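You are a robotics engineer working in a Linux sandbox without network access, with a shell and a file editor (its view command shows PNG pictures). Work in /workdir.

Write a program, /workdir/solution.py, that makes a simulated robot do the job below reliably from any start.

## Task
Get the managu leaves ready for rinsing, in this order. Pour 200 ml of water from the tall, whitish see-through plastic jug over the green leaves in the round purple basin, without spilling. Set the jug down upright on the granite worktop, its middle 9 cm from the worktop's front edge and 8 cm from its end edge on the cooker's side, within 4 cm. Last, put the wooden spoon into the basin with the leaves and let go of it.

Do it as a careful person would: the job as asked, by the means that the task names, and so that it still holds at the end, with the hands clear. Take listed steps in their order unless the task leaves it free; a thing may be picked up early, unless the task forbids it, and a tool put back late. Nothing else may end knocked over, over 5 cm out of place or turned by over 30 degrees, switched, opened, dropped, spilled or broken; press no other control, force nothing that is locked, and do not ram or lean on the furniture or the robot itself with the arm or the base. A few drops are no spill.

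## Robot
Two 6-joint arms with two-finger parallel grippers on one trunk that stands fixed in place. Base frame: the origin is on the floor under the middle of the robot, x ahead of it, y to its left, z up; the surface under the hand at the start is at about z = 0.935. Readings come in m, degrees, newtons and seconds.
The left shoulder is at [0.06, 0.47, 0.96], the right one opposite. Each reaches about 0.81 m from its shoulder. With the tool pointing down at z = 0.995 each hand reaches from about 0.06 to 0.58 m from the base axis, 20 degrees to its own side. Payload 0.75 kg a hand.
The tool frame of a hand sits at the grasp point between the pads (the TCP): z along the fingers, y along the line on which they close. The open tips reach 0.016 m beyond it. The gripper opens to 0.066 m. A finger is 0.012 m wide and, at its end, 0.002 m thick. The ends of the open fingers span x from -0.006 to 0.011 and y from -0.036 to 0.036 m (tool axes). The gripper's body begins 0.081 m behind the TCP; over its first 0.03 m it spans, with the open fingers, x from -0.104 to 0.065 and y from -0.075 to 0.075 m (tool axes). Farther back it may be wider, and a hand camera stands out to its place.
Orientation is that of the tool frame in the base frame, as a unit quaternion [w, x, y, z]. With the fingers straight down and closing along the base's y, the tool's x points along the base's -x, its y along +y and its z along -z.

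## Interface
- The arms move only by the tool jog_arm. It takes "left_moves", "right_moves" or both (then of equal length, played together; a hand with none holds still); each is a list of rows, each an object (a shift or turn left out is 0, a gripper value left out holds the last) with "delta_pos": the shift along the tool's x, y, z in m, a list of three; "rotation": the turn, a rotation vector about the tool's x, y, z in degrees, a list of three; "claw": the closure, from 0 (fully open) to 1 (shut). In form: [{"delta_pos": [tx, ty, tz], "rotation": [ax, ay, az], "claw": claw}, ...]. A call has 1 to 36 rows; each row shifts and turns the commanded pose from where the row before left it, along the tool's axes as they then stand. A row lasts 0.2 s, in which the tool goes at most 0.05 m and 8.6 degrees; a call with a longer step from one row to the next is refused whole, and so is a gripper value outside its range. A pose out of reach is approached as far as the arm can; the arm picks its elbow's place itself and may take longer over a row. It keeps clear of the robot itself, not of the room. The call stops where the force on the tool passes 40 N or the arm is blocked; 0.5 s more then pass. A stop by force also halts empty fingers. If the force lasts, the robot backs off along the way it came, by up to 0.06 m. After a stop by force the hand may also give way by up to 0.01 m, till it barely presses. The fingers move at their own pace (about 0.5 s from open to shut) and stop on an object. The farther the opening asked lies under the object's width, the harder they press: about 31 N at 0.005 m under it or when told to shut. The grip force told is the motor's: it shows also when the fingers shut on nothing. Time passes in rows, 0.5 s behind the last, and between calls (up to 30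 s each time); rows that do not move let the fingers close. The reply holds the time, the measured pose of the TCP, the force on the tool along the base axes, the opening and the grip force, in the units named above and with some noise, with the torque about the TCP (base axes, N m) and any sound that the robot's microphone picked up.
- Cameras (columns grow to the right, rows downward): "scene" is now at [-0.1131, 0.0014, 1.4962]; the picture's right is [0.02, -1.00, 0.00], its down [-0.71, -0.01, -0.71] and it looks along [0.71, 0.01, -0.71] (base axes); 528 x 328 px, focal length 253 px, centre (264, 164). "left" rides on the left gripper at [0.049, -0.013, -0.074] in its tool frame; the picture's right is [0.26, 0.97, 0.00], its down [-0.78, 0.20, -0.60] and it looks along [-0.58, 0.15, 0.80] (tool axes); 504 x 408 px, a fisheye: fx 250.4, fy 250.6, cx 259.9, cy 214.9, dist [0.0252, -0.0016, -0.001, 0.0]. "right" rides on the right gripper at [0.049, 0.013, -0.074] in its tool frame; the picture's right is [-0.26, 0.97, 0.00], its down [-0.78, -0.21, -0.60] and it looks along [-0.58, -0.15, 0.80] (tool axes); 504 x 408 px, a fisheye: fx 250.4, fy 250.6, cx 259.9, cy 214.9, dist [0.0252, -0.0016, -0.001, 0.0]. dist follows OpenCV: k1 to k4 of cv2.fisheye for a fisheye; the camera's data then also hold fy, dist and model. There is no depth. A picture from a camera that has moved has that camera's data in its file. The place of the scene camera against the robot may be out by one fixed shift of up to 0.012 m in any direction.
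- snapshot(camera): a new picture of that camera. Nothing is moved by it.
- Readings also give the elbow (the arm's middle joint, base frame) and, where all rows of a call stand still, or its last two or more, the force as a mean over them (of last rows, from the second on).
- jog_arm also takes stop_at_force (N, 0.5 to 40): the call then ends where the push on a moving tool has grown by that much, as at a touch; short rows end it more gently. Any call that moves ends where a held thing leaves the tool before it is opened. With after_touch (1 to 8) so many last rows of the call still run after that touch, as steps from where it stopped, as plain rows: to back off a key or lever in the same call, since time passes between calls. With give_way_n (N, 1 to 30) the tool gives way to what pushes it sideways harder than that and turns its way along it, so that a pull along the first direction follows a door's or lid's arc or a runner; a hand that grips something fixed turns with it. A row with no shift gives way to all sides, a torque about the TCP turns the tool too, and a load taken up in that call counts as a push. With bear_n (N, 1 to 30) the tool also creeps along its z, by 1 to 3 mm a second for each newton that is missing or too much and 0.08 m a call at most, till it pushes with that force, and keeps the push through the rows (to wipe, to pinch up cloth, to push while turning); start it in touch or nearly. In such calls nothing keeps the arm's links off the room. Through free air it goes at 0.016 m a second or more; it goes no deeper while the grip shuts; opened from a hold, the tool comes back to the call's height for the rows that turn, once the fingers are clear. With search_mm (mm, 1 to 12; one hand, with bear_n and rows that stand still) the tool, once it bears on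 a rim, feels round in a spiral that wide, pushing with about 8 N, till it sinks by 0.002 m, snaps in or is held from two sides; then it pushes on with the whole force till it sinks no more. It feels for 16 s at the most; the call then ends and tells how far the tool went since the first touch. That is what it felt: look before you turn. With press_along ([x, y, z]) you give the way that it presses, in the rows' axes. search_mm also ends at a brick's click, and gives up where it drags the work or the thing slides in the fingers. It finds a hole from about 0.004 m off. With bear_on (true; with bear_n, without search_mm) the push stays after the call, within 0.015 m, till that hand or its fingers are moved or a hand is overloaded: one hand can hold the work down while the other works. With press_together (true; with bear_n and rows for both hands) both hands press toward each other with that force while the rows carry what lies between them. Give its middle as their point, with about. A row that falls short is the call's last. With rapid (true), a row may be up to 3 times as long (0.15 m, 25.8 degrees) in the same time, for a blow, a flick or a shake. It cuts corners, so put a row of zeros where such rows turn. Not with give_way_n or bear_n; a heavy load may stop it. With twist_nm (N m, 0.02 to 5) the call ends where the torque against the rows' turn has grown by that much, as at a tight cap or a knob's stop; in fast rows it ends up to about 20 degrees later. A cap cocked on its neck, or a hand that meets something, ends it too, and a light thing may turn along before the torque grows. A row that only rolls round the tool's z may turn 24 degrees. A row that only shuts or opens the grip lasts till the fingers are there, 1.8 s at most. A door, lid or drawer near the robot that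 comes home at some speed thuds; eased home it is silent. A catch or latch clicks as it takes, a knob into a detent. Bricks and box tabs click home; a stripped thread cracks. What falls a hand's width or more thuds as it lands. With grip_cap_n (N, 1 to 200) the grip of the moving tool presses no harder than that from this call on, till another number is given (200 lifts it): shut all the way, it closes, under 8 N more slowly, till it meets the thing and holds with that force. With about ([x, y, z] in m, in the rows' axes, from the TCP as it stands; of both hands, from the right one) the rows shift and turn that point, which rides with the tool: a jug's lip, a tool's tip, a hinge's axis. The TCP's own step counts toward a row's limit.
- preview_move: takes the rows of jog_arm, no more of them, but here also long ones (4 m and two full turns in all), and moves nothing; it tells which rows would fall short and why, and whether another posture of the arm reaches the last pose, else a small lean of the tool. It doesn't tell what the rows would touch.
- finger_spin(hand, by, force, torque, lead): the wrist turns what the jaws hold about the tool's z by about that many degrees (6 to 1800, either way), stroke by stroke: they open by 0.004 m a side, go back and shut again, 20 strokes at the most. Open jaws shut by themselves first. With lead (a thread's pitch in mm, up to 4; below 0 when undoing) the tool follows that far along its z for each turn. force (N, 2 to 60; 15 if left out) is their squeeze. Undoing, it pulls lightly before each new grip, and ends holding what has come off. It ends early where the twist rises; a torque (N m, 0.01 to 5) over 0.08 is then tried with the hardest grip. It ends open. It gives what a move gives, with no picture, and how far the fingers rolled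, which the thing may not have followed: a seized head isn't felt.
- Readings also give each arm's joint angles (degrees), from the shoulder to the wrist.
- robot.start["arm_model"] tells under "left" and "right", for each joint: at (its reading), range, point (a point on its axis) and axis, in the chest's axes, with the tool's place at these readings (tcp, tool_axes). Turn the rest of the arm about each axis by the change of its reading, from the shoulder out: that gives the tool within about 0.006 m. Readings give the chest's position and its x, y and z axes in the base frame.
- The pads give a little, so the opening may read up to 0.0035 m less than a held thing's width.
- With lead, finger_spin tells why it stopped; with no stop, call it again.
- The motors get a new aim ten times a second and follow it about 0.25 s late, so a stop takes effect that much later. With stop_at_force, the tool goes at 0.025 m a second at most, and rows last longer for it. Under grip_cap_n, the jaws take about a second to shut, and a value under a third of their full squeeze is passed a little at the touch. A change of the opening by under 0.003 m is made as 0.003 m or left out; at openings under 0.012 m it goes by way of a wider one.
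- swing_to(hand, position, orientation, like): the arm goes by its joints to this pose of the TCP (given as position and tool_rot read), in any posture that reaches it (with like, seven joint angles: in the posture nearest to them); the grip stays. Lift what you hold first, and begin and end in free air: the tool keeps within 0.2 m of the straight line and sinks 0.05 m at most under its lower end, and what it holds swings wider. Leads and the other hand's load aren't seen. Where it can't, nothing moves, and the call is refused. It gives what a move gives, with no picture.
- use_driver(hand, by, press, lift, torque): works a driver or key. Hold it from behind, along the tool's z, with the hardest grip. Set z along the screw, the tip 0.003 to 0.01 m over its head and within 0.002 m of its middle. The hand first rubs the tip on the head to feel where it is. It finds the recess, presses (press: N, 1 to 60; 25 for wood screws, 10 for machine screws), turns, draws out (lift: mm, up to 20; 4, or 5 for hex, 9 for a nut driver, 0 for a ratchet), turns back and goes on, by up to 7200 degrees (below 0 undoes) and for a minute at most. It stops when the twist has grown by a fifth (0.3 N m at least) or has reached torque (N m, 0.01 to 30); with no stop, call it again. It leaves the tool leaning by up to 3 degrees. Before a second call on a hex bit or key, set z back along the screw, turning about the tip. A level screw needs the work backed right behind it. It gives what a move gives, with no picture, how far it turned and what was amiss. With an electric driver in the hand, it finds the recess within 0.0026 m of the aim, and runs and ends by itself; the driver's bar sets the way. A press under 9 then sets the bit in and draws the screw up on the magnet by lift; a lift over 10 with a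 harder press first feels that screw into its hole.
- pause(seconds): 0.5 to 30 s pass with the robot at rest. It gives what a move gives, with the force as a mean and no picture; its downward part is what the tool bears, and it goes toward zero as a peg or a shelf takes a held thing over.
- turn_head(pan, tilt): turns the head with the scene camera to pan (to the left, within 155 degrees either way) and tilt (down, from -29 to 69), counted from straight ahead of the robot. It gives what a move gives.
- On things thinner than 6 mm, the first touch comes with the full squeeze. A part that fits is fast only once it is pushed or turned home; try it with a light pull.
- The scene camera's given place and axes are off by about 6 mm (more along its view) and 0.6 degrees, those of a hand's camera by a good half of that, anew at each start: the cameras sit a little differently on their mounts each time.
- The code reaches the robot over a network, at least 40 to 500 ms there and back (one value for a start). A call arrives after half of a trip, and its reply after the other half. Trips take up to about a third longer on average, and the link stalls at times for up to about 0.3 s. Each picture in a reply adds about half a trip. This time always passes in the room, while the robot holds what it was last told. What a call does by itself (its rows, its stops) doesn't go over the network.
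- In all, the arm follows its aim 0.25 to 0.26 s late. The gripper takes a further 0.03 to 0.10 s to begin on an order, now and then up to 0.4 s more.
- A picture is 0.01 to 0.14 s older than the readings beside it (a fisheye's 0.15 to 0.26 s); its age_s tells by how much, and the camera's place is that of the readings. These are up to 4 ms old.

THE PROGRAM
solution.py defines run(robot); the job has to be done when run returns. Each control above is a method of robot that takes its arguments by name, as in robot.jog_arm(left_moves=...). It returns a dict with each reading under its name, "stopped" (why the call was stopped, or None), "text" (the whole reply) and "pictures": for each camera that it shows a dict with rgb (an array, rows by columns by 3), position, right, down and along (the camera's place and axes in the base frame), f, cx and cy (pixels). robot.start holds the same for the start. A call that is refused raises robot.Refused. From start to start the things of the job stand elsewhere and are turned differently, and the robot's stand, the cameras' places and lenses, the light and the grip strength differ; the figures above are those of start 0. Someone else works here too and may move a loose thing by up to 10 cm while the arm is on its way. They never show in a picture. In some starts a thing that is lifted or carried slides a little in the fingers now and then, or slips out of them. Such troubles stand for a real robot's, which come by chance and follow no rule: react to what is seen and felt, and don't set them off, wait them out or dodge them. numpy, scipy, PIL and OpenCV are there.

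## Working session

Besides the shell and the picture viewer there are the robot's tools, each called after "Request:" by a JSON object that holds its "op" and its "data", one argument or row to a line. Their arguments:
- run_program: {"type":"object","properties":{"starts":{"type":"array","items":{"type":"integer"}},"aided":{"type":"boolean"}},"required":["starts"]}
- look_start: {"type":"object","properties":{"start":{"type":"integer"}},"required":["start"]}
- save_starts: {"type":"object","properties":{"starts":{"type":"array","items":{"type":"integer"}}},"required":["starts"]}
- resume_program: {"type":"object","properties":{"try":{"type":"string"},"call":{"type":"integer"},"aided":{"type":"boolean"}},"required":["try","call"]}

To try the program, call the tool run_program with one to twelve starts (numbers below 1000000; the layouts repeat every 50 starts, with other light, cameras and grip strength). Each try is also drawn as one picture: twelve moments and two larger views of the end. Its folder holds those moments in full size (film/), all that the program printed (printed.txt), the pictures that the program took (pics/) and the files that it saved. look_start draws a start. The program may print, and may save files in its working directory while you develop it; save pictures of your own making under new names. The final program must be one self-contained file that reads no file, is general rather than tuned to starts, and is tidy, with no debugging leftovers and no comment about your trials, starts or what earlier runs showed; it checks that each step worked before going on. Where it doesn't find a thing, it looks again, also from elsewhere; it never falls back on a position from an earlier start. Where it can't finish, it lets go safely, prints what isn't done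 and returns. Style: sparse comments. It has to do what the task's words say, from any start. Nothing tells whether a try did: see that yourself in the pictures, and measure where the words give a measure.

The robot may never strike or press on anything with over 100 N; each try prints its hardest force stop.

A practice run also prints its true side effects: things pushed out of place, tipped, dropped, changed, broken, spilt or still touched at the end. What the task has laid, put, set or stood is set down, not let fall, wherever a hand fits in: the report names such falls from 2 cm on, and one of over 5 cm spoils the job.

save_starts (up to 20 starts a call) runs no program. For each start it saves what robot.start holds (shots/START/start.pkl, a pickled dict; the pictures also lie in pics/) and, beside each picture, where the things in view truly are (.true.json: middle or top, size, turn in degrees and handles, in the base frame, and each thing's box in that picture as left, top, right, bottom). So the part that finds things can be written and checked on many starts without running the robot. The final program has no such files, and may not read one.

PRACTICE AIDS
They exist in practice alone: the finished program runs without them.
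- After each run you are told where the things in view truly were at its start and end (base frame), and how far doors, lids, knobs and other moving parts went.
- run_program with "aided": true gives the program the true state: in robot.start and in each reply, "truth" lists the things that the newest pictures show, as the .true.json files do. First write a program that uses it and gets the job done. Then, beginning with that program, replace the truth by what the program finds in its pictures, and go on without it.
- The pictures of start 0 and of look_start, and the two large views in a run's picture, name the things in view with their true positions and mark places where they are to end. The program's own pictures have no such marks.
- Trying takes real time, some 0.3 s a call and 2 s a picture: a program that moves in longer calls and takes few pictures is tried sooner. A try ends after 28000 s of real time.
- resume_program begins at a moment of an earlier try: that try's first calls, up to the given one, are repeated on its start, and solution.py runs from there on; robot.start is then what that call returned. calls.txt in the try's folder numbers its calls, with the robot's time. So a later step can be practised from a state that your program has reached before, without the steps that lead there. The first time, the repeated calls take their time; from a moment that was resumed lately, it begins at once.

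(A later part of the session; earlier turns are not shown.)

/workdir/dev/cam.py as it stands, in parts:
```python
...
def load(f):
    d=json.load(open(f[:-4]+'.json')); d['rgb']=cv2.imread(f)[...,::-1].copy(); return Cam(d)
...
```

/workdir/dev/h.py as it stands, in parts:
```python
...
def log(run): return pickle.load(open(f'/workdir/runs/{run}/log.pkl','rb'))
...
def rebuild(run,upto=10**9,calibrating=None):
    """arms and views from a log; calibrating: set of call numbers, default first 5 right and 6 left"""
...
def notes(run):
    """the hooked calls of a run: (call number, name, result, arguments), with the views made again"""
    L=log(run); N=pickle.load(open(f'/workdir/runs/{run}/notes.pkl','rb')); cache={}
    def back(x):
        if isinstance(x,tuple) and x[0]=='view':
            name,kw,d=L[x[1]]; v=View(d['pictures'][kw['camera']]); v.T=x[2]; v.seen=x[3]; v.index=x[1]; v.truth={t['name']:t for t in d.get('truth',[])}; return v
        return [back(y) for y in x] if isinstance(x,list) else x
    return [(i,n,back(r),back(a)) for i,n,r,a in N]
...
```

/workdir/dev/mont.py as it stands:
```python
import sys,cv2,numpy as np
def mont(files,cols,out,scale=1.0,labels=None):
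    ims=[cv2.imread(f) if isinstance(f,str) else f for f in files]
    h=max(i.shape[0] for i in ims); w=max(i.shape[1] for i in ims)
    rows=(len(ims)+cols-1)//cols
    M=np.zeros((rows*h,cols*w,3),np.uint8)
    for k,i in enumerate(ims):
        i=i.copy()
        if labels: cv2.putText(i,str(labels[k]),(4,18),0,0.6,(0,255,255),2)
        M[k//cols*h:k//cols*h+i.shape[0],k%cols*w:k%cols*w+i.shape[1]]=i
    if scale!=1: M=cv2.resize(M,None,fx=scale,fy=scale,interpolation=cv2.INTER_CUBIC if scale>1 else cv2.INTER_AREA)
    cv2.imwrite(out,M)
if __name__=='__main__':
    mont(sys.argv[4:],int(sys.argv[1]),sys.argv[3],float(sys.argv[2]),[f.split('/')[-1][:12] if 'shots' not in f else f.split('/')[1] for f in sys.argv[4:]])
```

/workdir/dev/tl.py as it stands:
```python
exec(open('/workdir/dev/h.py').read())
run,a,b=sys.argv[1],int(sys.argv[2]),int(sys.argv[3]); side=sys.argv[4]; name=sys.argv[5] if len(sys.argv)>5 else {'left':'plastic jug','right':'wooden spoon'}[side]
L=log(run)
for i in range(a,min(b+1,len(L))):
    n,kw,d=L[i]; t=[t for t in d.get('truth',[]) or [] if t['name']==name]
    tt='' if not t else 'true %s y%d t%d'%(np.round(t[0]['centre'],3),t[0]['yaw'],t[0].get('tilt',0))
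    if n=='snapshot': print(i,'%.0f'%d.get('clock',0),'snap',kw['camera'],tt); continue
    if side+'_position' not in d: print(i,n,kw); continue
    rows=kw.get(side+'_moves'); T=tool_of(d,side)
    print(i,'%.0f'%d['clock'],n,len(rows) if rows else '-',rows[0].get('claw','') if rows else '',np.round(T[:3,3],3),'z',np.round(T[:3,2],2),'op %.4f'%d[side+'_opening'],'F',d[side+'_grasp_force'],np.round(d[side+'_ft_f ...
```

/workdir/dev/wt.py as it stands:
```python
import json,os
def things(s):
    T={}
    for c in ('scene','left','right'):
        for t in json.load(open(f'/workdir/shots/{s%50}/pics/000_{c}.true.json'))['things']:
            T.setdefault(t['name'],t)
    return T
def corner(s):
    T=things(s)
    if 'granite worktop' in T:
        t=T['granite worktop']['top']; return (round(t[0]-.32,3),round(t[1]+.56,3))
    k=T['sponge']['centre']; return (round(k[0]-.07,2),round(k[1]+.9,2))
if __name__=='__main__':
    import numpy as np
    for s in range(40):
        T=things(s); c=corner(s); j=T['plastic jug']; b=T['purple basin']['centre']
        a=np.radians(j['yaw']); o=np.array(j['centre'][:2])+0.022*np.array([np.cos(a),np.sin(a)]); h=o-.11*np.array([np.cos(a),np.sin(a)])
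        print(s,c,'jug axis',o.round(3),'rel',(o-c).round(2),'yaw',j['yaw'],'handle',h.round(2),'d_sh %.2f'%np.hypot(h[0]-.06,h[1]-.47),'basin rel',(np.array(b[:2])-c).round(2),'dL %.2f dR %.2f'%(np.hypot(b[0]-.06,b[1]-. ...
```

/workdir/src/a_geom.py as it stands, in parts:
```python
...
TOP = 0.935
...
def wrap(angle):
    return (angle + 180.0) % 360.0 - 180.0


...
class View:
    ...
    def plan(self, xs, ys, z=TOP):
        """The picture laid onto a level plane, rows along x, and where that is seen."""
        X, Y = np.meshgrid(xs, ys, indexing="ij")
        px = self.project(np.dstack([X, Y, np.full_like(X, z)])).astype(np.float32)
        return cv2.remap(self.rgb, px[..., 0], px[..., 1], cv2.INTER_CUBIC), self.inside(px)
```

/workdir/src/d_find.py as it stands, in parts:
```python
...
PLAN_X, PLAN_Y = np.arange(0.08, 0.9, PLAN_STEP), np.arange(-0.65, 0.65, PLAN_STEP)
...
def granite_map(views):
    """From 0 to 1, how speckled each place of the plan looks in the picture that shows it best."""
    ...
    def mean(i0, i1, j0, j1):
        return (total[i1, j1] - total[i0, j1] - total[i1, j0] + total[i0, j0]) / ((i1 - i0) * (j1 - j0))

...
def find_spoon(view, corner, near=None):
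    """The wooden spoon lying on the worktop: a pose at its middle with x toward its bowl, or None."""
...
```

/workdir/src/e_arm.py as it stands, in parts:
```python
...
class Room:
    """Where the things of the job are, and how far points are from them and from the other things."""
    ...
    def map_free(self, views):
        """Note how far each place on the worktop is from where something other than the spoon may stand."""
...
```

View /workdir/runs/018_start35/film.png

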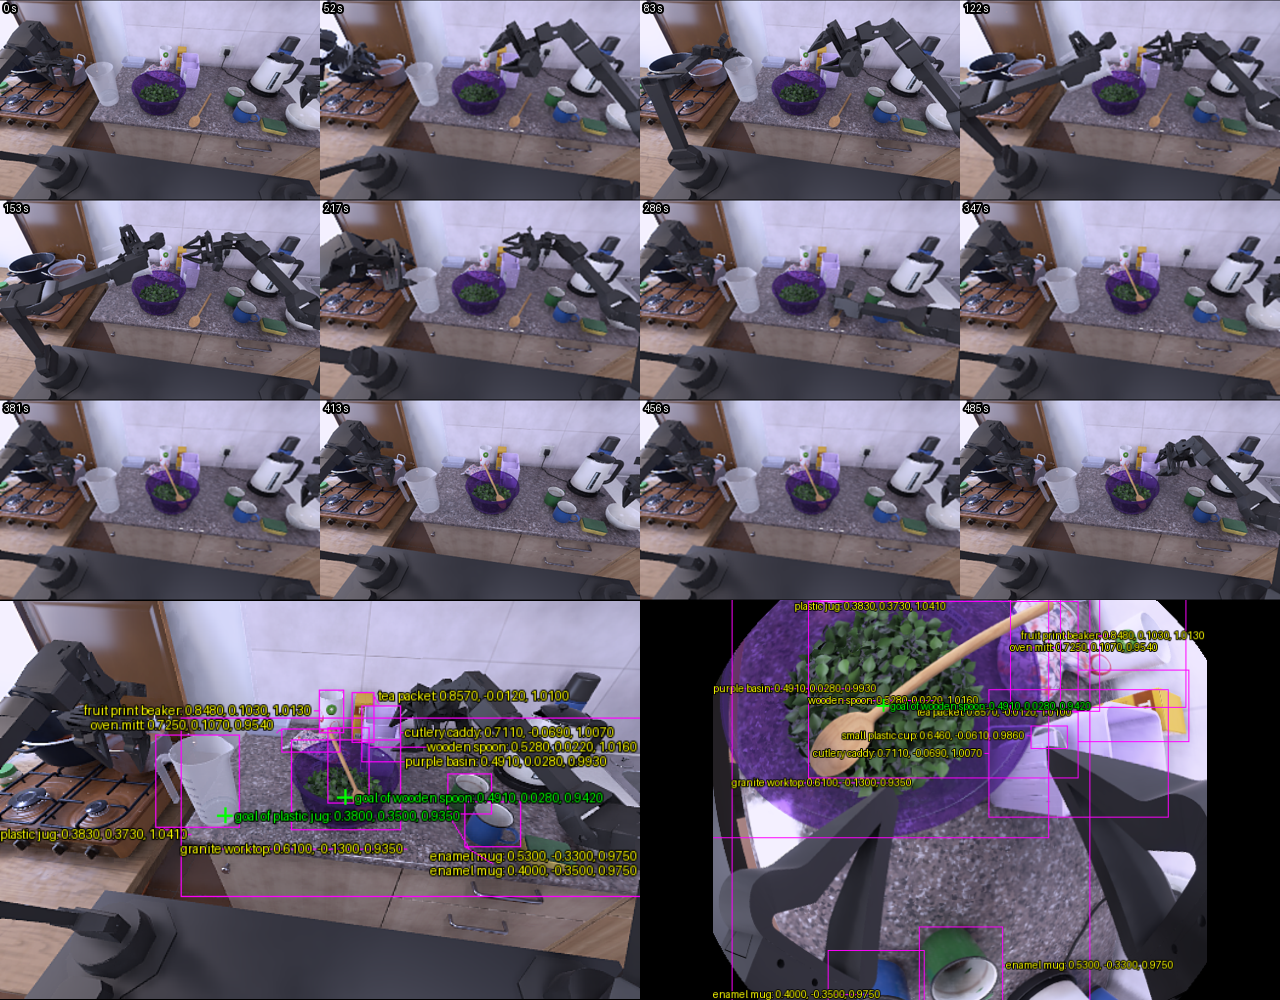

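```bash
cd /workdir; cat > dev/moved.py <<'E'
exec(open('/workdir/dev/h.py').read())
L=log(sys.argv[1]); last={}
for i,(n,kw,d) in enumerate(L):
    c={}
    for t in d.get('truth',[]) or []:
        if t['name'] in('wooden spoon','plastic jug') or 'centre' not in t: continue
        p=np.array(t['centre']); key=min((k for k in last if k[0]==t['name'] and np.linalg.norm(last[k][0]-p)<(.06 if 'mug' in k[0] else 1)),default=(t['name'],i,len(last)))
        if key in last and (np.linalg.norm(last[key][0]-p)>.0015 or abs(wrap(last[key][1]-t.get('yaw',0)))>1.5): print(i,'(seen %d)'%last[key][2],t['name'],p-last[key][0],t.get('yaw',0)-last[key][1],'at',p[:2])
        last[key]=(p,t.get('yaw',0),i)
E
python3 dev/moved.py 018_start30; python3 dev/tl.py 018_start30 136 146 right | cut -c1-220; python3 dev/tl.py 018_start30 162 170 right | cut -c1-220;  python3 dev/tl.py 018_start30 194 200 right | cut -c1-220
```

```text
139 (seen 138) enamel mug [0.001 0.002 0.002] 0.0 at [ 0.451 -0.448]
140 (seen 139) enamel mug [0.    0.002 0.002] 0.0 at [ 0.451 -0.446]
141 (seen 140) enamel mug [0.001 0.001 0.001] -1.0 at [ 0.452 -0.445]
143 (seen 142) enamel mug [0.002 0.001 0.001] 0.0 at [ 0.454 -0.444]
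145 (seen 144) enamel mug [-0.004 -0.003 -0.006] -4.0 at [ 0.449 -0.447]
166 (seen 165) enamel mug [0.003 0.003 0.005] 1.0 at [ 0.452 -0.444]
170 (seen 169) enamel mug [-0.004 -0.004 -0.006] 0.0 at [ 0.448 -0.448]
196 (seen 195) enamel mug [-0.001  0.003  0.003] 0.0 at [ 0.579 -0.427]
199 (seen 198) enamel mug [ 0.    -0.001 -0.003] -2.0 at [ 0.579 -0.429]
233 (seen 232) enamel mug [0.005 0.002 0.   ] -1.0 at [ 0.584 -0.427]
234 (seen 233) enamel mug [0.004 0.002 0.   ] 1.0 at [ 0.588 -0.425]
136 271 jog_arm 16  [ 0.473 -0.329  1.01 ] z [ 0.46  0.25 -0.85] op 0.0319 F 0.0 [-0.  0.  6.]   true [ 0.536 -0.308  0.943] y-176 t0
137 273 jog_arm 5  [ 0.478 -0.329  0.987] z [ 0.44  0.25 -0.87] op 0.0319 F 0.0 [1. 0. 7.]   true [ 0.536 -0.308  0.943] y-176 t0
138 0 snap right true [ 0.536 -0.308  0.943] y-176 t0
139 276 jog_arm 6  [ 0.492 -0.322  0.972] z [ 0.45  0.25 -0.86] op 0.0319 F 0.2 [-16.  -3.  13.]   true [ 0.536 -0.308  0.943] y-176 t0
140 277 jog_arm 2  [ 0.494 -0.319  0.972] z [ 0.46  0.25 -0.85] op 0.0319 F 0.0 [-20.  -2.  20.]   true [ 0.536 -0.308  0.943] y-176 t0
141 278 jog_arm 2  [ 0.494 -0.317  0.972] z [ 0.45  0.26 -0.85] op 0.0319 F 0.0 [-17.   2.  31.]   true [ 0.536 -0.308  0.943] y-176 t0
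142 0 snap right true [ 0.536 -0.308  0.943] y-176 t0
143 280 jog_arm 11  [ 0.497 -0.316  0.972] z [ 0.46  0.26 -0.85] op 0.0319 F 0.1 [0. 2. 0.] stopped in row 4 (right hand): the force on the tool passed   true [ 0.536 -0.308  0.943] y-176 t0
144 282 jog_arm 3 0.6060606060606061 [ 0.497 -0.316  0.972] z [ 0.46  0.26 -0.85] op 0.0260 F 0.1 [4. 1. 1.]   true [ 0.536 -0.308  0.943] y-176 t0
145 284 jog_arm 7  [ 0.474 -0.327  1.007] z [ 0.45  0.26 -0.86] op 0.0260 F 0.1 [15.  4.  1.]   true [ 0.536 -0.308  0.943] y-176 t0
146 286 jog_arm 10  [ 0.298 -0.471  1.156] z [-0.    0.02 -1.  ] op 0.0260 F 0.0 [ 1.  2. -8.]   true [ 0.536 -0.308  0.943] y-176 t0
162 327 jog_arm 5  [ 0.497 -0.33   0.997] z [ 0.1   0.26 -0.96] op 0.0319 F 0.1 [ 3. -0.  7.]   true [ 0.536 -0.308  0.943] y-176 t0
163 0 snap right true [ 0.536 -0.308  0.943] y-176 t0
164 329 jog_arm 6  [ 0.502 -0.321  0.97 ] z [ 0.1   0.26 -0.96] op 0.0319 F 0.1 [3. 1. 7.]   true [ 0.536 -0.308  0.943] y-176 t0
165 0 snap right true [ 0.536 -0.308  0.943] y-176 t0
166 332 jog_arm 9  [ 0.51  -0.313  0.962] z [ 0.14  0.26 -0.95] op 0.0319 F 0.0 [ 4.  2. 20.]   true [ 0.536 -0.308  0.943] y-176 t0
167 335 jog_arm 8  [ 0.509 -0.313  0.962] z [ 0.14  0.26 -0.96] op 0.0319 F 0.1 [-2.  3. 29.]   true [ 0.536 -0.308  0.943] y-176 t0
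168 337 jog_arm 8  [ 0.509 -0.313  0.962] z [ 0.14  0.26 -0.96] op 0.0319 F 0.0 [4. 1. 4.] stopped in row 8 (right hand): the force on the tool passed   true [ 0.536 -0.308  0.943] y-176 t0
169 338 jog_arm 3 0.6060606060606061 [ 0.509 -0.313  0.962] z [ 0.14  0.26 -0.96] op 0.0260 F 0.0 [2. 1. 1.]   true [ 0.536 -0.308  0.943] y-176 t0
170 341 jog_arm 7  [ 0.498 -0.325  0.996] z [ 0.11  0.26 -0.96] op 0.0260 F 0.0 [-0.  1. -9.]   true [ 0.536 -0.308  0.943] y-176 t0
194 0 snap right true [ 0.536 -0.308  0.943] y-176 t0
195 392 jog_arm 8  [ 0.551 -0.315  0.961] z [-0.06  0.25 -0.97] op 0.0319 F 0.1 [15.  2. 16.]   true [ 0.536 -0.308  0.943] y-176 t0
196 394 jog_arm 7  [ 0.55  -0.311  0.96 ] z [-0.05  0.25 -0.97] op 0.0319 F 0.0 [ 5.  1. 20.]   true [ 0.536 -0.308  0.943] y-176 t0
197 396 jog_arm 7  [ 0.548 -0.311  0.96 ] z [-0.06  0.25 -0.97] op 0.0319 F 0.0 [-20.  -3.  19.]   true [ 0.536 -0.308  0.943] y-176 t0
198 397 jog_arm 3 1.0 [ 0.548 -0.311  0.96 ] z [-0.06  0.25 -0.97] op 0.0095 F 32.9 [-11.  -3.  24.]   true [ 0.536 -0.305  0.943] y-175 t0
199 400 jog_arm 7  [ 0.549 -0.314  0.963] z [-0.13  0.24 -0.96] op 0.0000 F 25.8 [7. 2. 2.] stopped in row 7 (right hand): the held thing left the tool;  true [ 0.535 -0.304  0.943] y-173 t13
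200 402 jog_arm 3 0.6060606060606061 [ 0.549 -0.314  0.963] z [-0.13  0.24 -0.96] op 0.0260 F 0.0 [8. 2. 3.]   true [ 0.535 -0.302  0.943] y-173 t0
```

```bash
cd /workdir; python3 dev/moved.py 018_start16; python3 dev/tl.py 018_start16 186 225 right | cut -c1-200; python3 dev/tl.py 018_start8 150 159 left | cut -c1-200; python3 - <<'E'
exec(open('/workdir/dev/h.py').read())
L=log('018_start8')
for i in (155,156,157): print(i,L[i][0],L[i][2].get('left_joint angles'))
E
```

```text
236 (seen 235) enamel mug [-0.002 -0.005  0.   ] 2.0 at [ 0.398 -0.405]
186 0 snap right true [ 0.508 -0.212  0.943] y180 t0
187 344 jog_arm 9  [ 0.56  -0.218  0.956] z [-0.    0.26 -0.97] op 0.0319 F 0.0 [20.  6. 17.]   true [ 0.508 -0.212  0.943] y180 t0
188 346 jog_arm 3 1.0 [ 0.56  -0.218  0.955] z [-0.    0.26 -0.97] op 0.0110 F 29.2 [6. 1. 9.]   true [ 0.508 -0.213  0.943] y180 t0
189 348 jog_arm 8  [ 0.558 -0.218  0.988] z [-0.03  0.26 -0.97] op 0.0110 F 29.2 [-29. -12. -10.]   true [ 0.505 -0.213  0.977] y-179 t1
190 0 snap scene true [ 0.505 -0.213  0.977] y-179 t1
191 354 jog_arm 24  [ 0.49  -0.252  1.162] z [ 0.27  0.31 -0.91] op 0.0110 F 28.8 [21.  8. 12.]   true [ 0.494 -0.297  1.135] y-89 t35
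192 359 jog_arm 24  [ 0.384 -0.299  0.994] z [-0.01 -0.21 -0.98] op 0.0110 F 29.2 [2. 1. 5.]   true [ 0.437 -0.301  0.986] y0 t5
193 361 jog_arm 5  [ 0.383 -0.299  0.97 ] z [-0.02 -0.23 -0.97] op 0.0110 F 29.4 [1. 1. 5.]   true [ 0.436 -0.3    0.962] y1 t4
194 0 snap scene true [ 0.436 -0.301  0.961] y1 t4
195 364 jog_arm 10  [ 0.382 -0.3    0.953] z [-0.02 -0.23 -0.97] op 0.0110 F 29.1 [ 6.  5. 18.]   true [ 0.435 -0.303  0.943] y0 t0
196 366 jog_arm 3 0.6060606060606061 [ 0.382 -0.303  0.954] z [-0.02 -0.24 -0.97] op 0.0255 F 0.0 [-2. -2.  2.]   true [ 0.435 -0.303  0.943] y0 t0
197 368 jog_arm 8  [ 0.38  -0.29   0.989] z [-0.04 -0.25 -0.97] op 0.0261 F 0.1 [-8. -7. -7.]   true [ 0.435 -0.303  0.943] y0 t0
198 375 jog_arm 28  [ 0.304 -0.47   1.154] z [-0.01  0.02 -1.  ] op 0.0261 F 0.1 [ 2.  1. -7.]   true [ 0.435 -0.303  0.943] y0 t0
199 0 snap scene true [ 0.435 -0.303  0.943] y0 t0
200 0 snap scene true [ 0.435 -0.303  0.943] y0 t0
201 382 jog_arm 3 0.0 [ 0.304 -0.471  1.156] z [-0.01  0.02 -1.  ] op 0.0661 F 0.2 [-1.  1. -0.]   true [ 0.435 -0.303  0.943] y0 t0
202 387 jog_arm 19  [ 0.427 -0.286  1.22 ] z [ 0.    0.81 -0.59] op 0.0661 F 0.1 [-15.  -2. -12.]   true [ 0.435 -0.303  0.943] y0 t0
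203 0 snap right true [ 0.435 -0.303  0.943] y0 t0
204 0 snap scene true [ 0.435 -0.303  0.943] y0 t0
205 392 jog_arm 17  [ 0.452 -0.335  1.073] z [ 0.14  0.18 -0.97] op 0.0661 F 0.1 [15.  4.  6.]   true [ 0.435 -0.303  0.943] y0 t0
206 0 snap right true [ 0.435 -0.303  0.943] y0 t0
207 396 jog_arm 10  [ 0.337 -0.381  1.159] z [ 0.64  0.34 -0.68] op 0.0661 F 0.0 [8. 3. 9.]   true [ 0.435 -0.303  0.943] y0 t0
208 0 snap right true [ 0.435 -0.303  0.943] y0 t0
209 399 jog_arm 8  [ 0.414 -0.396  1.157] z [ 0.42  0.4  -0.82] op 0.0661 F 0.0 [-9.  2. -8.]   true [ 0.435 -0.303  0.943] y0 t0
210 0 snap right true [ 0.435 -0.303  0.943] y0 t0
211 408 jog_arm 3 0.5151515151515151 [ 0.414 -0.396  1.158] z [ 0.42  0.4  -0.82] op 0.0319 F 0.0 [-3. -0.  2.]   true [ 0.435 -0.303  0.943] y0 t0
212 413 jog_arm 25  [ 0.439 -0.349  1.085] z [ 0.08  0.27 -0.96] op 0.0319 F 0.1 [-15.  -3. -10.]   true [ 0.435 -0.303  0.943] y0 t0
213 419 jog_arm 24  [ 0.442 -0.3    1.014] z [-0.19  0.01 -0.98] op 0.0319 F 0.0 [-12.  -4.  -3.]   true [ 0.435 -0.303  0.943] y0 t0
214 420 jog_arm 2  [ 0.44  -0.301  1.002] z [-0.19  0.01 -0.98] op 0.0319 F 0.0 [9. 3. 6.]   true [ 0.435 -0.303  0.943] y0 t0
215 421 jog_arm 1  [ 0.439 -0.301  0.998] z [-0.2   0.01 -0.98] op 0.0319 F 0.1 [13.  5.  6.]   true [ 0.435 -0.303  0.943] y0 t0
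216 421 jog_arm 1  [ 0.438 -0.301  0.998] z [-0.2   0.01 -0.98] op 0.0319 F 0.3 [15.  8.  4.]   true [ 0.435 -0.303  0.943] y0 t0
217 0 snap right true [ 0.435 -0.303  0.943] y0 t0
218 424 jog_arm 6  [ 0.428 -0.304  0.972] z [-0.19  0.02 -0.98] op 0.0319 F 0.0 [19.  5.  3.]   true [ 0.435 -0.303  0.943] y0 t0
219 0 snap right true [ 0.435 -0.303  0.943] y0 t0
220 427 jog_arm 9  [ 0.421 -0.304  0.953] z [-0.18  0.02 -0.98] op 0.0319 F 0.0 [18.  6.  4.]   true [ 0.435 -0.303  0.943] y0 t0
221 429 jog_arm 3 1.0 [ 0.42  -0.305  0.953] z [-0.18  0.02 -0.98] op 0.0104 F 28.9 [16.  4.  3.]   true [ 0.434 -0.305  0.943] y0 t1
222 431 jog_arm 9  [ 0.417 -0.303  0.987] z [-0.2   0.01 -0.98] op 0.0104 F 28.9 [ -2.  -0. -10.]   true [ 0.431 -0.303  0.976] y0 t2
223 0 snap scene true [ 0.431 -0.303  0.976] y0 t2
224 0 snap scene true [ 0.431 -0.302  0.977] y0 t2
225 0 snap scene true [ 0.431 -0.302  0.977] y0 t2
150 288 jog_arm 3 0.48484848484848486 [0.424 0.402 1.094] z [ 0.98  0.18 -0.12] op 0.0342 F 0.1 [3. 1. 6.]   true [0.43  0.314 1.041] y-81 t0
151 289 jog_arm 6  [0.387 0.393 1.094] z [ 0.97  0.17 -0.14] op 0.0342 F 0.1 [12. -4.  1.]   true [0.43  0.314 1.041] y-81 t0
152 291 jog_arm 6  [0.347 0.386 1.101] z [ 0.98  0.17 -0.13] op 0.0342 F 0.1 [10. -6.  3.]   true [0.43  0.314 1.041] y-81 t0
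153 294 jog_arm 3 0.0 [0.347 0.386 1.101] z [ 0.98  0.17 -0.13] op 0.0659 F 0.0 [ 2.  0. -0.]   true [0.43  0.314 1.041] y-81 t0
154 295 jog_arm -  [0.347 0.386 1.101] z [ 0.98  0.17 -0.13] op 0.0659 F 0.0 [ 3.  0. -1.]   true [0.43  0.314 1.041] y-81 t0
155 300 jog_arm 20  [0.242 0.333 1.233] z [ 0.74 -0.15 -0.66] op 0.0659 F 0.1 [-1. -2. -6.]   true [0.43  0.314 1.041] y-81 t0
156 0 snap left true [0.43  0.314 1.041] y-81 t0
157 305 jog_arm 18  [0.231 0.38  1.318] z [ 0.85 -0.48 -0.22] op 0.0659 F 0.0 [ 1.  2. 10.]   true [0.43  0.314 1.041] y-81 t0
158 0 snap left true [0.43  0.314 1.041] y-81 t0
159 309 jog_arm 10  [0.269 0.391 1.228] z [ 0.79 -0.49 -0.37] op 0.0659 F 0.0 [-2. -3.  6.]   true [0.43  0.314 1.041] y-81 t0
155 jog_arm [72.2, -41.4, 0.0, 103.7, -41.0, 88.6, 152.7]
156 snapshot None
157 jog_arm [-77.5, -58.3, 0.0, 108.5, 91.2, 111.0, 96.2]
```

```bash
cd /workdir; cat > dev/t.py <<'E'
exec(open('/workdir/dev/h.py').read())
ims=[]
for run,s in (('018_start30',30),('018_start2',2),('018_start16',16)):
    N=notes(run); L=log(run); T=things(s); room=Room()
    k=[i for i,n,r,a in N if n=='plan_spoon'][0]
    A,V,_=rebuild(run,k,calibrating=set([i for i,(n,kw,d) in enumerate(L) if n=='snapshot' and kw['camera']=='right'][:5]+[k-2,k-4,k-7,k]))
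    views=[V[k-4],V[k-2],V[k]]
    room.corner=np.array([*corner(s),TOP]); room.basin=np.array([*T['purple basin']['centre'][:2],TOP]); room.spoon=find_spoon(views[-1],room.corner); room.map_free(views)
    flat,seen=views[-1].plan(PLAN_X,PLAN_Y); im=flat[...,::-1].copy(); im[~seen]//=3
    g=cv2.cvtColor((granite_map(views)*255).astype(np.uint8),cv2.COLOR_GRAY2BGR)
    for a in (im,g):
        c,_=cv2.findContours((room.free>0).astype(np.uint8),cv2.RETR_LIST,cv2.CHAIN_APPROX_NONE); cv2.drawContours(a,c,-1,(0,255,0),1)
        for t in L[0][2]['truth']:
            if 'mug' in t['name']:
                cv2.circle(a,(int((t['centre'][1]-PLAN_Y[0])/.002),int((t['centre'][0]-PLAN_X[0])/.002)),int(.045/.002),(0,0,255),1); print(t)
        ims.append(cv2.resize(a[60:330,20:320][::-1,::-1],None,fx=1.5,fy=1.5))
mont(ims[::2]+ims[1::2],3,'dev/a.png',1)
E
python3 dev/t.py | head -3
```

```text
(no output)
```

View /workdir/dev/a.png

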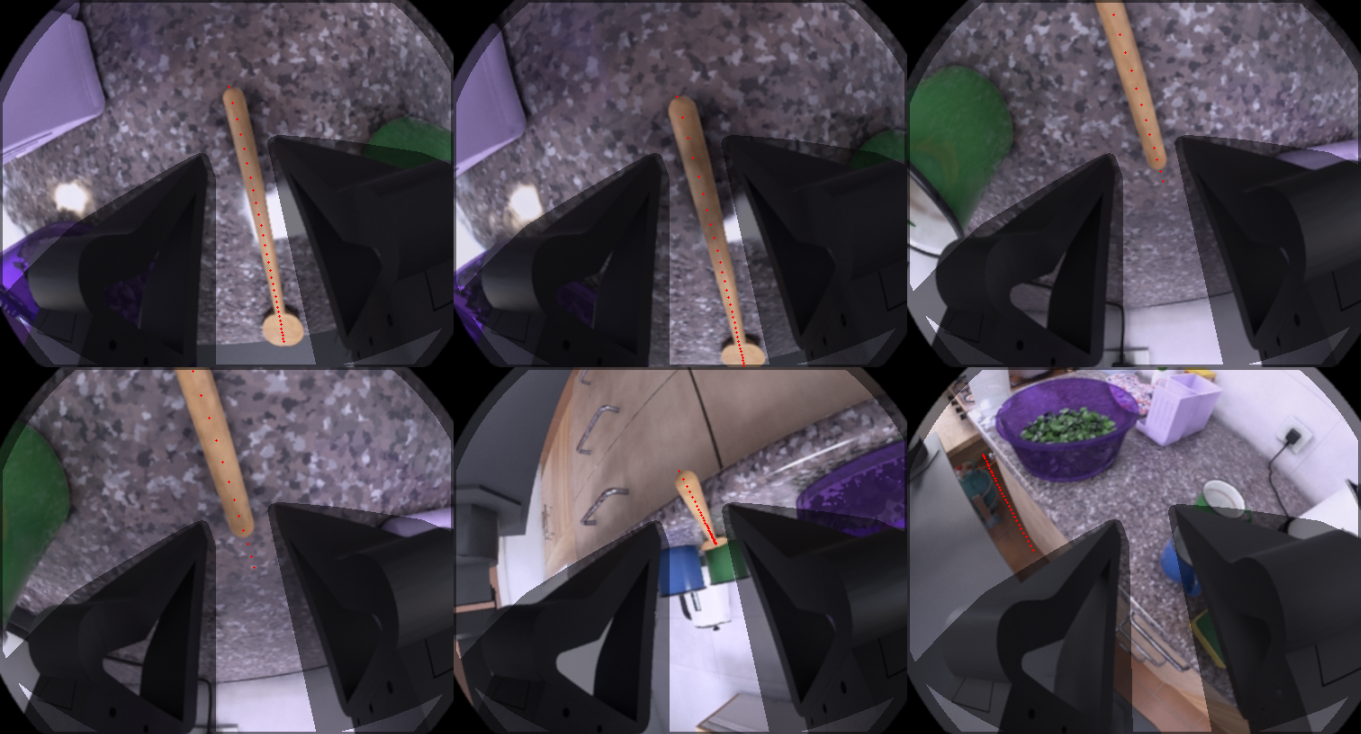

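```bash
cd /workdir; ls -la runs/018_start30/*.pkl; sed -i 's/N=notes(run); L=log(run)/N=pickle.load(open(f"runs\/{run}\/notes.pkl","rb")); L=log(run)/; s/; print(t)$//' dev/t.py; python3 dev/t.py; echo rc $?; df -h /workdir | tail -1
```

```text
-rw-r--r-- 1 agent agent 72468511 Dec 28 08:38 runs/018_start30/log.pkl
-rw-r--r-- 1 agent agent 20239484 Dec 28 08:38 runs/018_start30/notes.pkl
rc 0
/dev/vda        252G  3.2G   78G   4% /
```

View /workdir/dev/a.png

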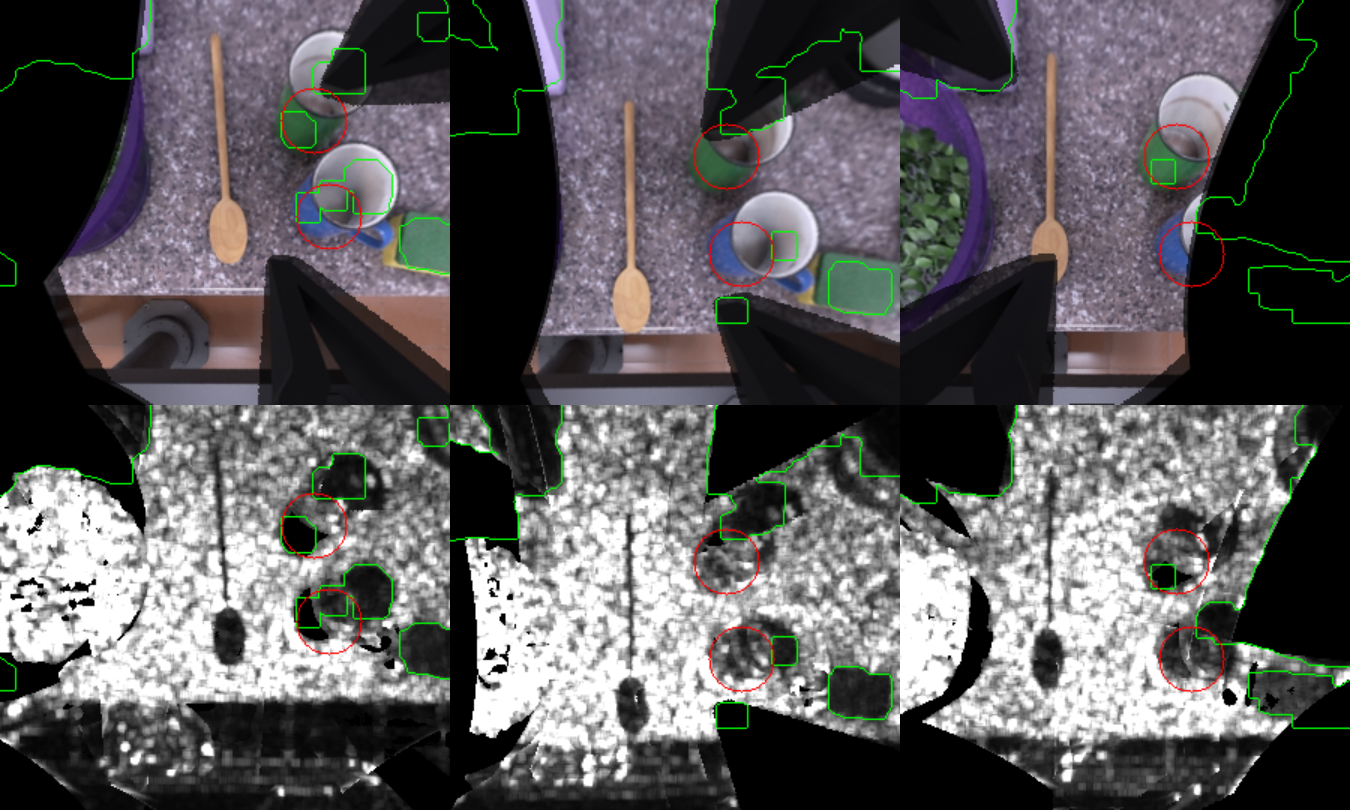

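```bash
cd /workdir; cat > dev/t.py <<'E'
exec(open('/workdir/dev/h.py').read())
def bare(views):
    grains=[]
    for view in views:
        flat,seen=view.plan(PLAN_X,PLAN_Y)
        grey=np.log(flat.astype(np.float32).mean(-1)+25)
        grain=np.clip(cv2.GaussianBlur(grey,(0,0),.7)-cv2.GaussianBlur(grey,(0,0),2),-.08,.08)*seen
        grains.append(grain/np.sqrt(cv2.blur(grain**2,(7,7))+1e-4))
    return np.max([cv2.blur(a*b,(9,9)) for a,b in itertools.combinations(grains,2)],0)
ims=[]
for run,s in (('018_start30',30),('018_start2',2),('018_start16',16),('018_start35',35)):
    N=pickle.load(open(f"runs/{run}/notes.pkl","rb")); L=log(run)
    k=[i for i,n,r,a in N if n=='plan_spoon'][0]
    A,V,_=rebuild(run,k,calibrating=set([i for i,(n,kw,d) in enumerate(L) if n=='snapshot' and kw['camera']=='right'][:5]+[k-2,k-4,k-7,k]))
    views=[V[k-7],V[k-4],V[k-2],V[k]]
    m=bare(views)
    flat,seen=views[-1].plan(PLAN_X,PLAN_Y); im=flat[...,::-1].copy(); im[~seen]//=3
    g=cv2.cvtColor((np.clip(m,0,1)*255).astype(np.uint8),cv2.COLOR_GRAY2BGR)
    for a in (im,g):
        c,_=cv2.findContours((m>.5).astype(np.uint8),cv2.RETR_LIST,cv2.CHAIN_APPROX_NONE); cv2.drawContours(a,c,-1,(0,255,0),1)
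        for t in L[0][2]['truth']:
            if 'mug' in t['name']:
                cv2.circle(a,(int((t['centre'][1]-PLAN_Y[0])/.002),int((t['centre'][0]-PLAN_X[0])/.002)),int(.045/.002),(0,0,255),1)
        ims.append(cv2.resize(a[60:330,20:320][::-1,::-1],None,fx=1.15,fy=1.15))
mont(ims[::2]+ims[1::2],4,'dev/a.png',1)
print([t for t in L[0][2]['truth'] if 'mug' in t['name']][0])
E
python3 dev/t.py
```

```text
{'name': 'enamel mug', 'centre': [0.4, -0.35, 0.975], 'size': [0.118, 0.086, 0.08], 'yaw': -140.0, 'tilt': 0, 'foot_top_z': [0.935, 1.015], 'handles': [[0.356, -0.387, 0.986]]}
```

View /workdir/dev/a.png

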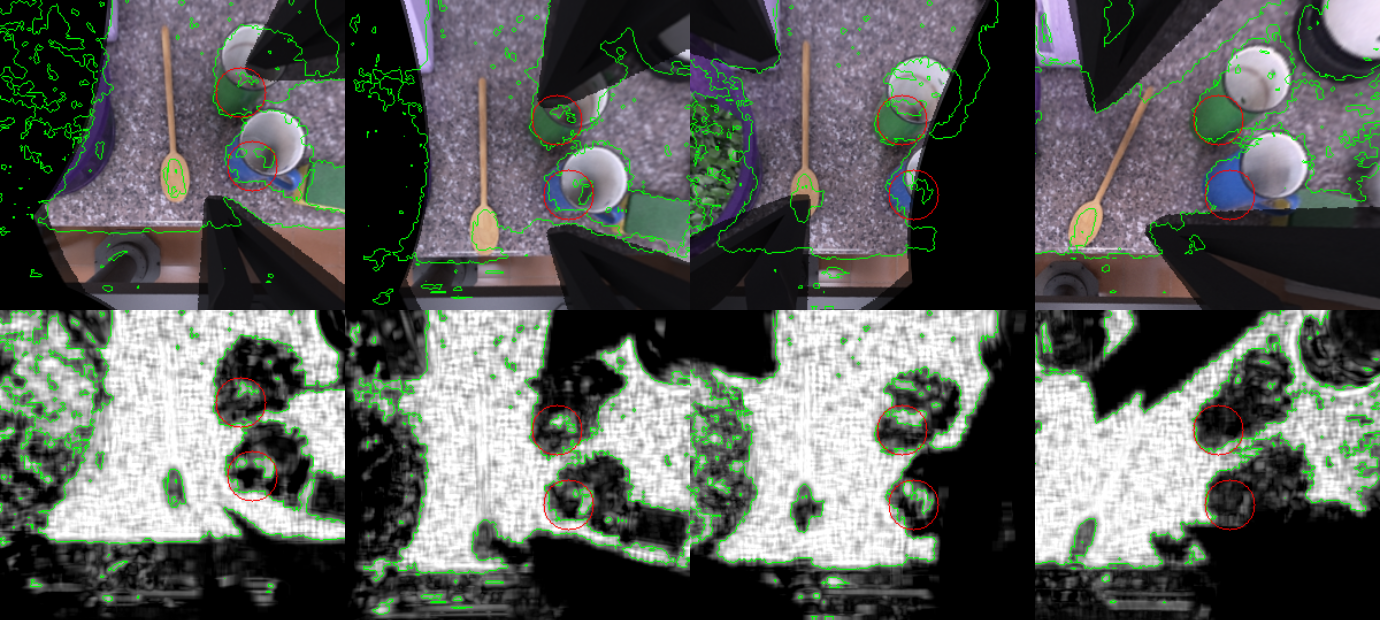

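```bash
cd /workdir; ls; ls src dev runs; wc -l src/*; cat dev/build.sh
```

```text
__pycache__
dev
pics
runs
shots
solution.py
src
start0
dev:
D.pkl
O.pkl
a.png
ba.pkl
build.sh
cam.py
e1.py
e2.py
e3.py
e4.py
e5.py
e6.py
enh.py
feas.py
gmap.pkl
gmap.py
h.py
hooks.py
lib0.py
m1.png
mont.py
moved.py
rec.py
replay.py
sp.py
standing.py
sub.py
summ.py
t.py
t2.py
tl.py
wdata.py
wt.py
wtrack.py
x_collect.py
x_hand.py

runs:
003_start0
004_start0
005_start0
005_start10
005_start27
006_start0
007_start0
008_start0
009_start0
010_start0
011_start0
012_start0
013_start0
014_start0
015_start1
015_start2
015_start7
015_start9
016_start1
016_start2
016_start9
017_start2
018_start12
018_start16
018_start2
018_start30
018_start35
018_start8

src:
a_geom.py
b_calib.py
c_jug.py
d_find.py
e_arm.py
f_plan.py
g_job.py
  238 src/a_geom.py
  120 src/b_calib.py
  251 src/c_jug.py
  145 src/d_find.py
  247 src/e_arm.py
  160 src/f_plan.py
  514 src/g_job.py
 1675 total
#!/bin/bash
cd /workdir; cat src/[a-y]_*.py > solution.py
if [ "$1" != final ]; then python3 - "$@" <<'P'
import sys
h=open('dev/hooks.py').read()+''.join(open(f).read() for f in sys.argv[1:])
open('solution.py','a').write('\nSTANDING='+repr(open('dev/standing.py').read())+'\nHOOKS='+repr(h)+'\n'+open('dev/rec.py').read())
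P
fi
python3 -m py_compile solution.py && wc -l solution.py
```

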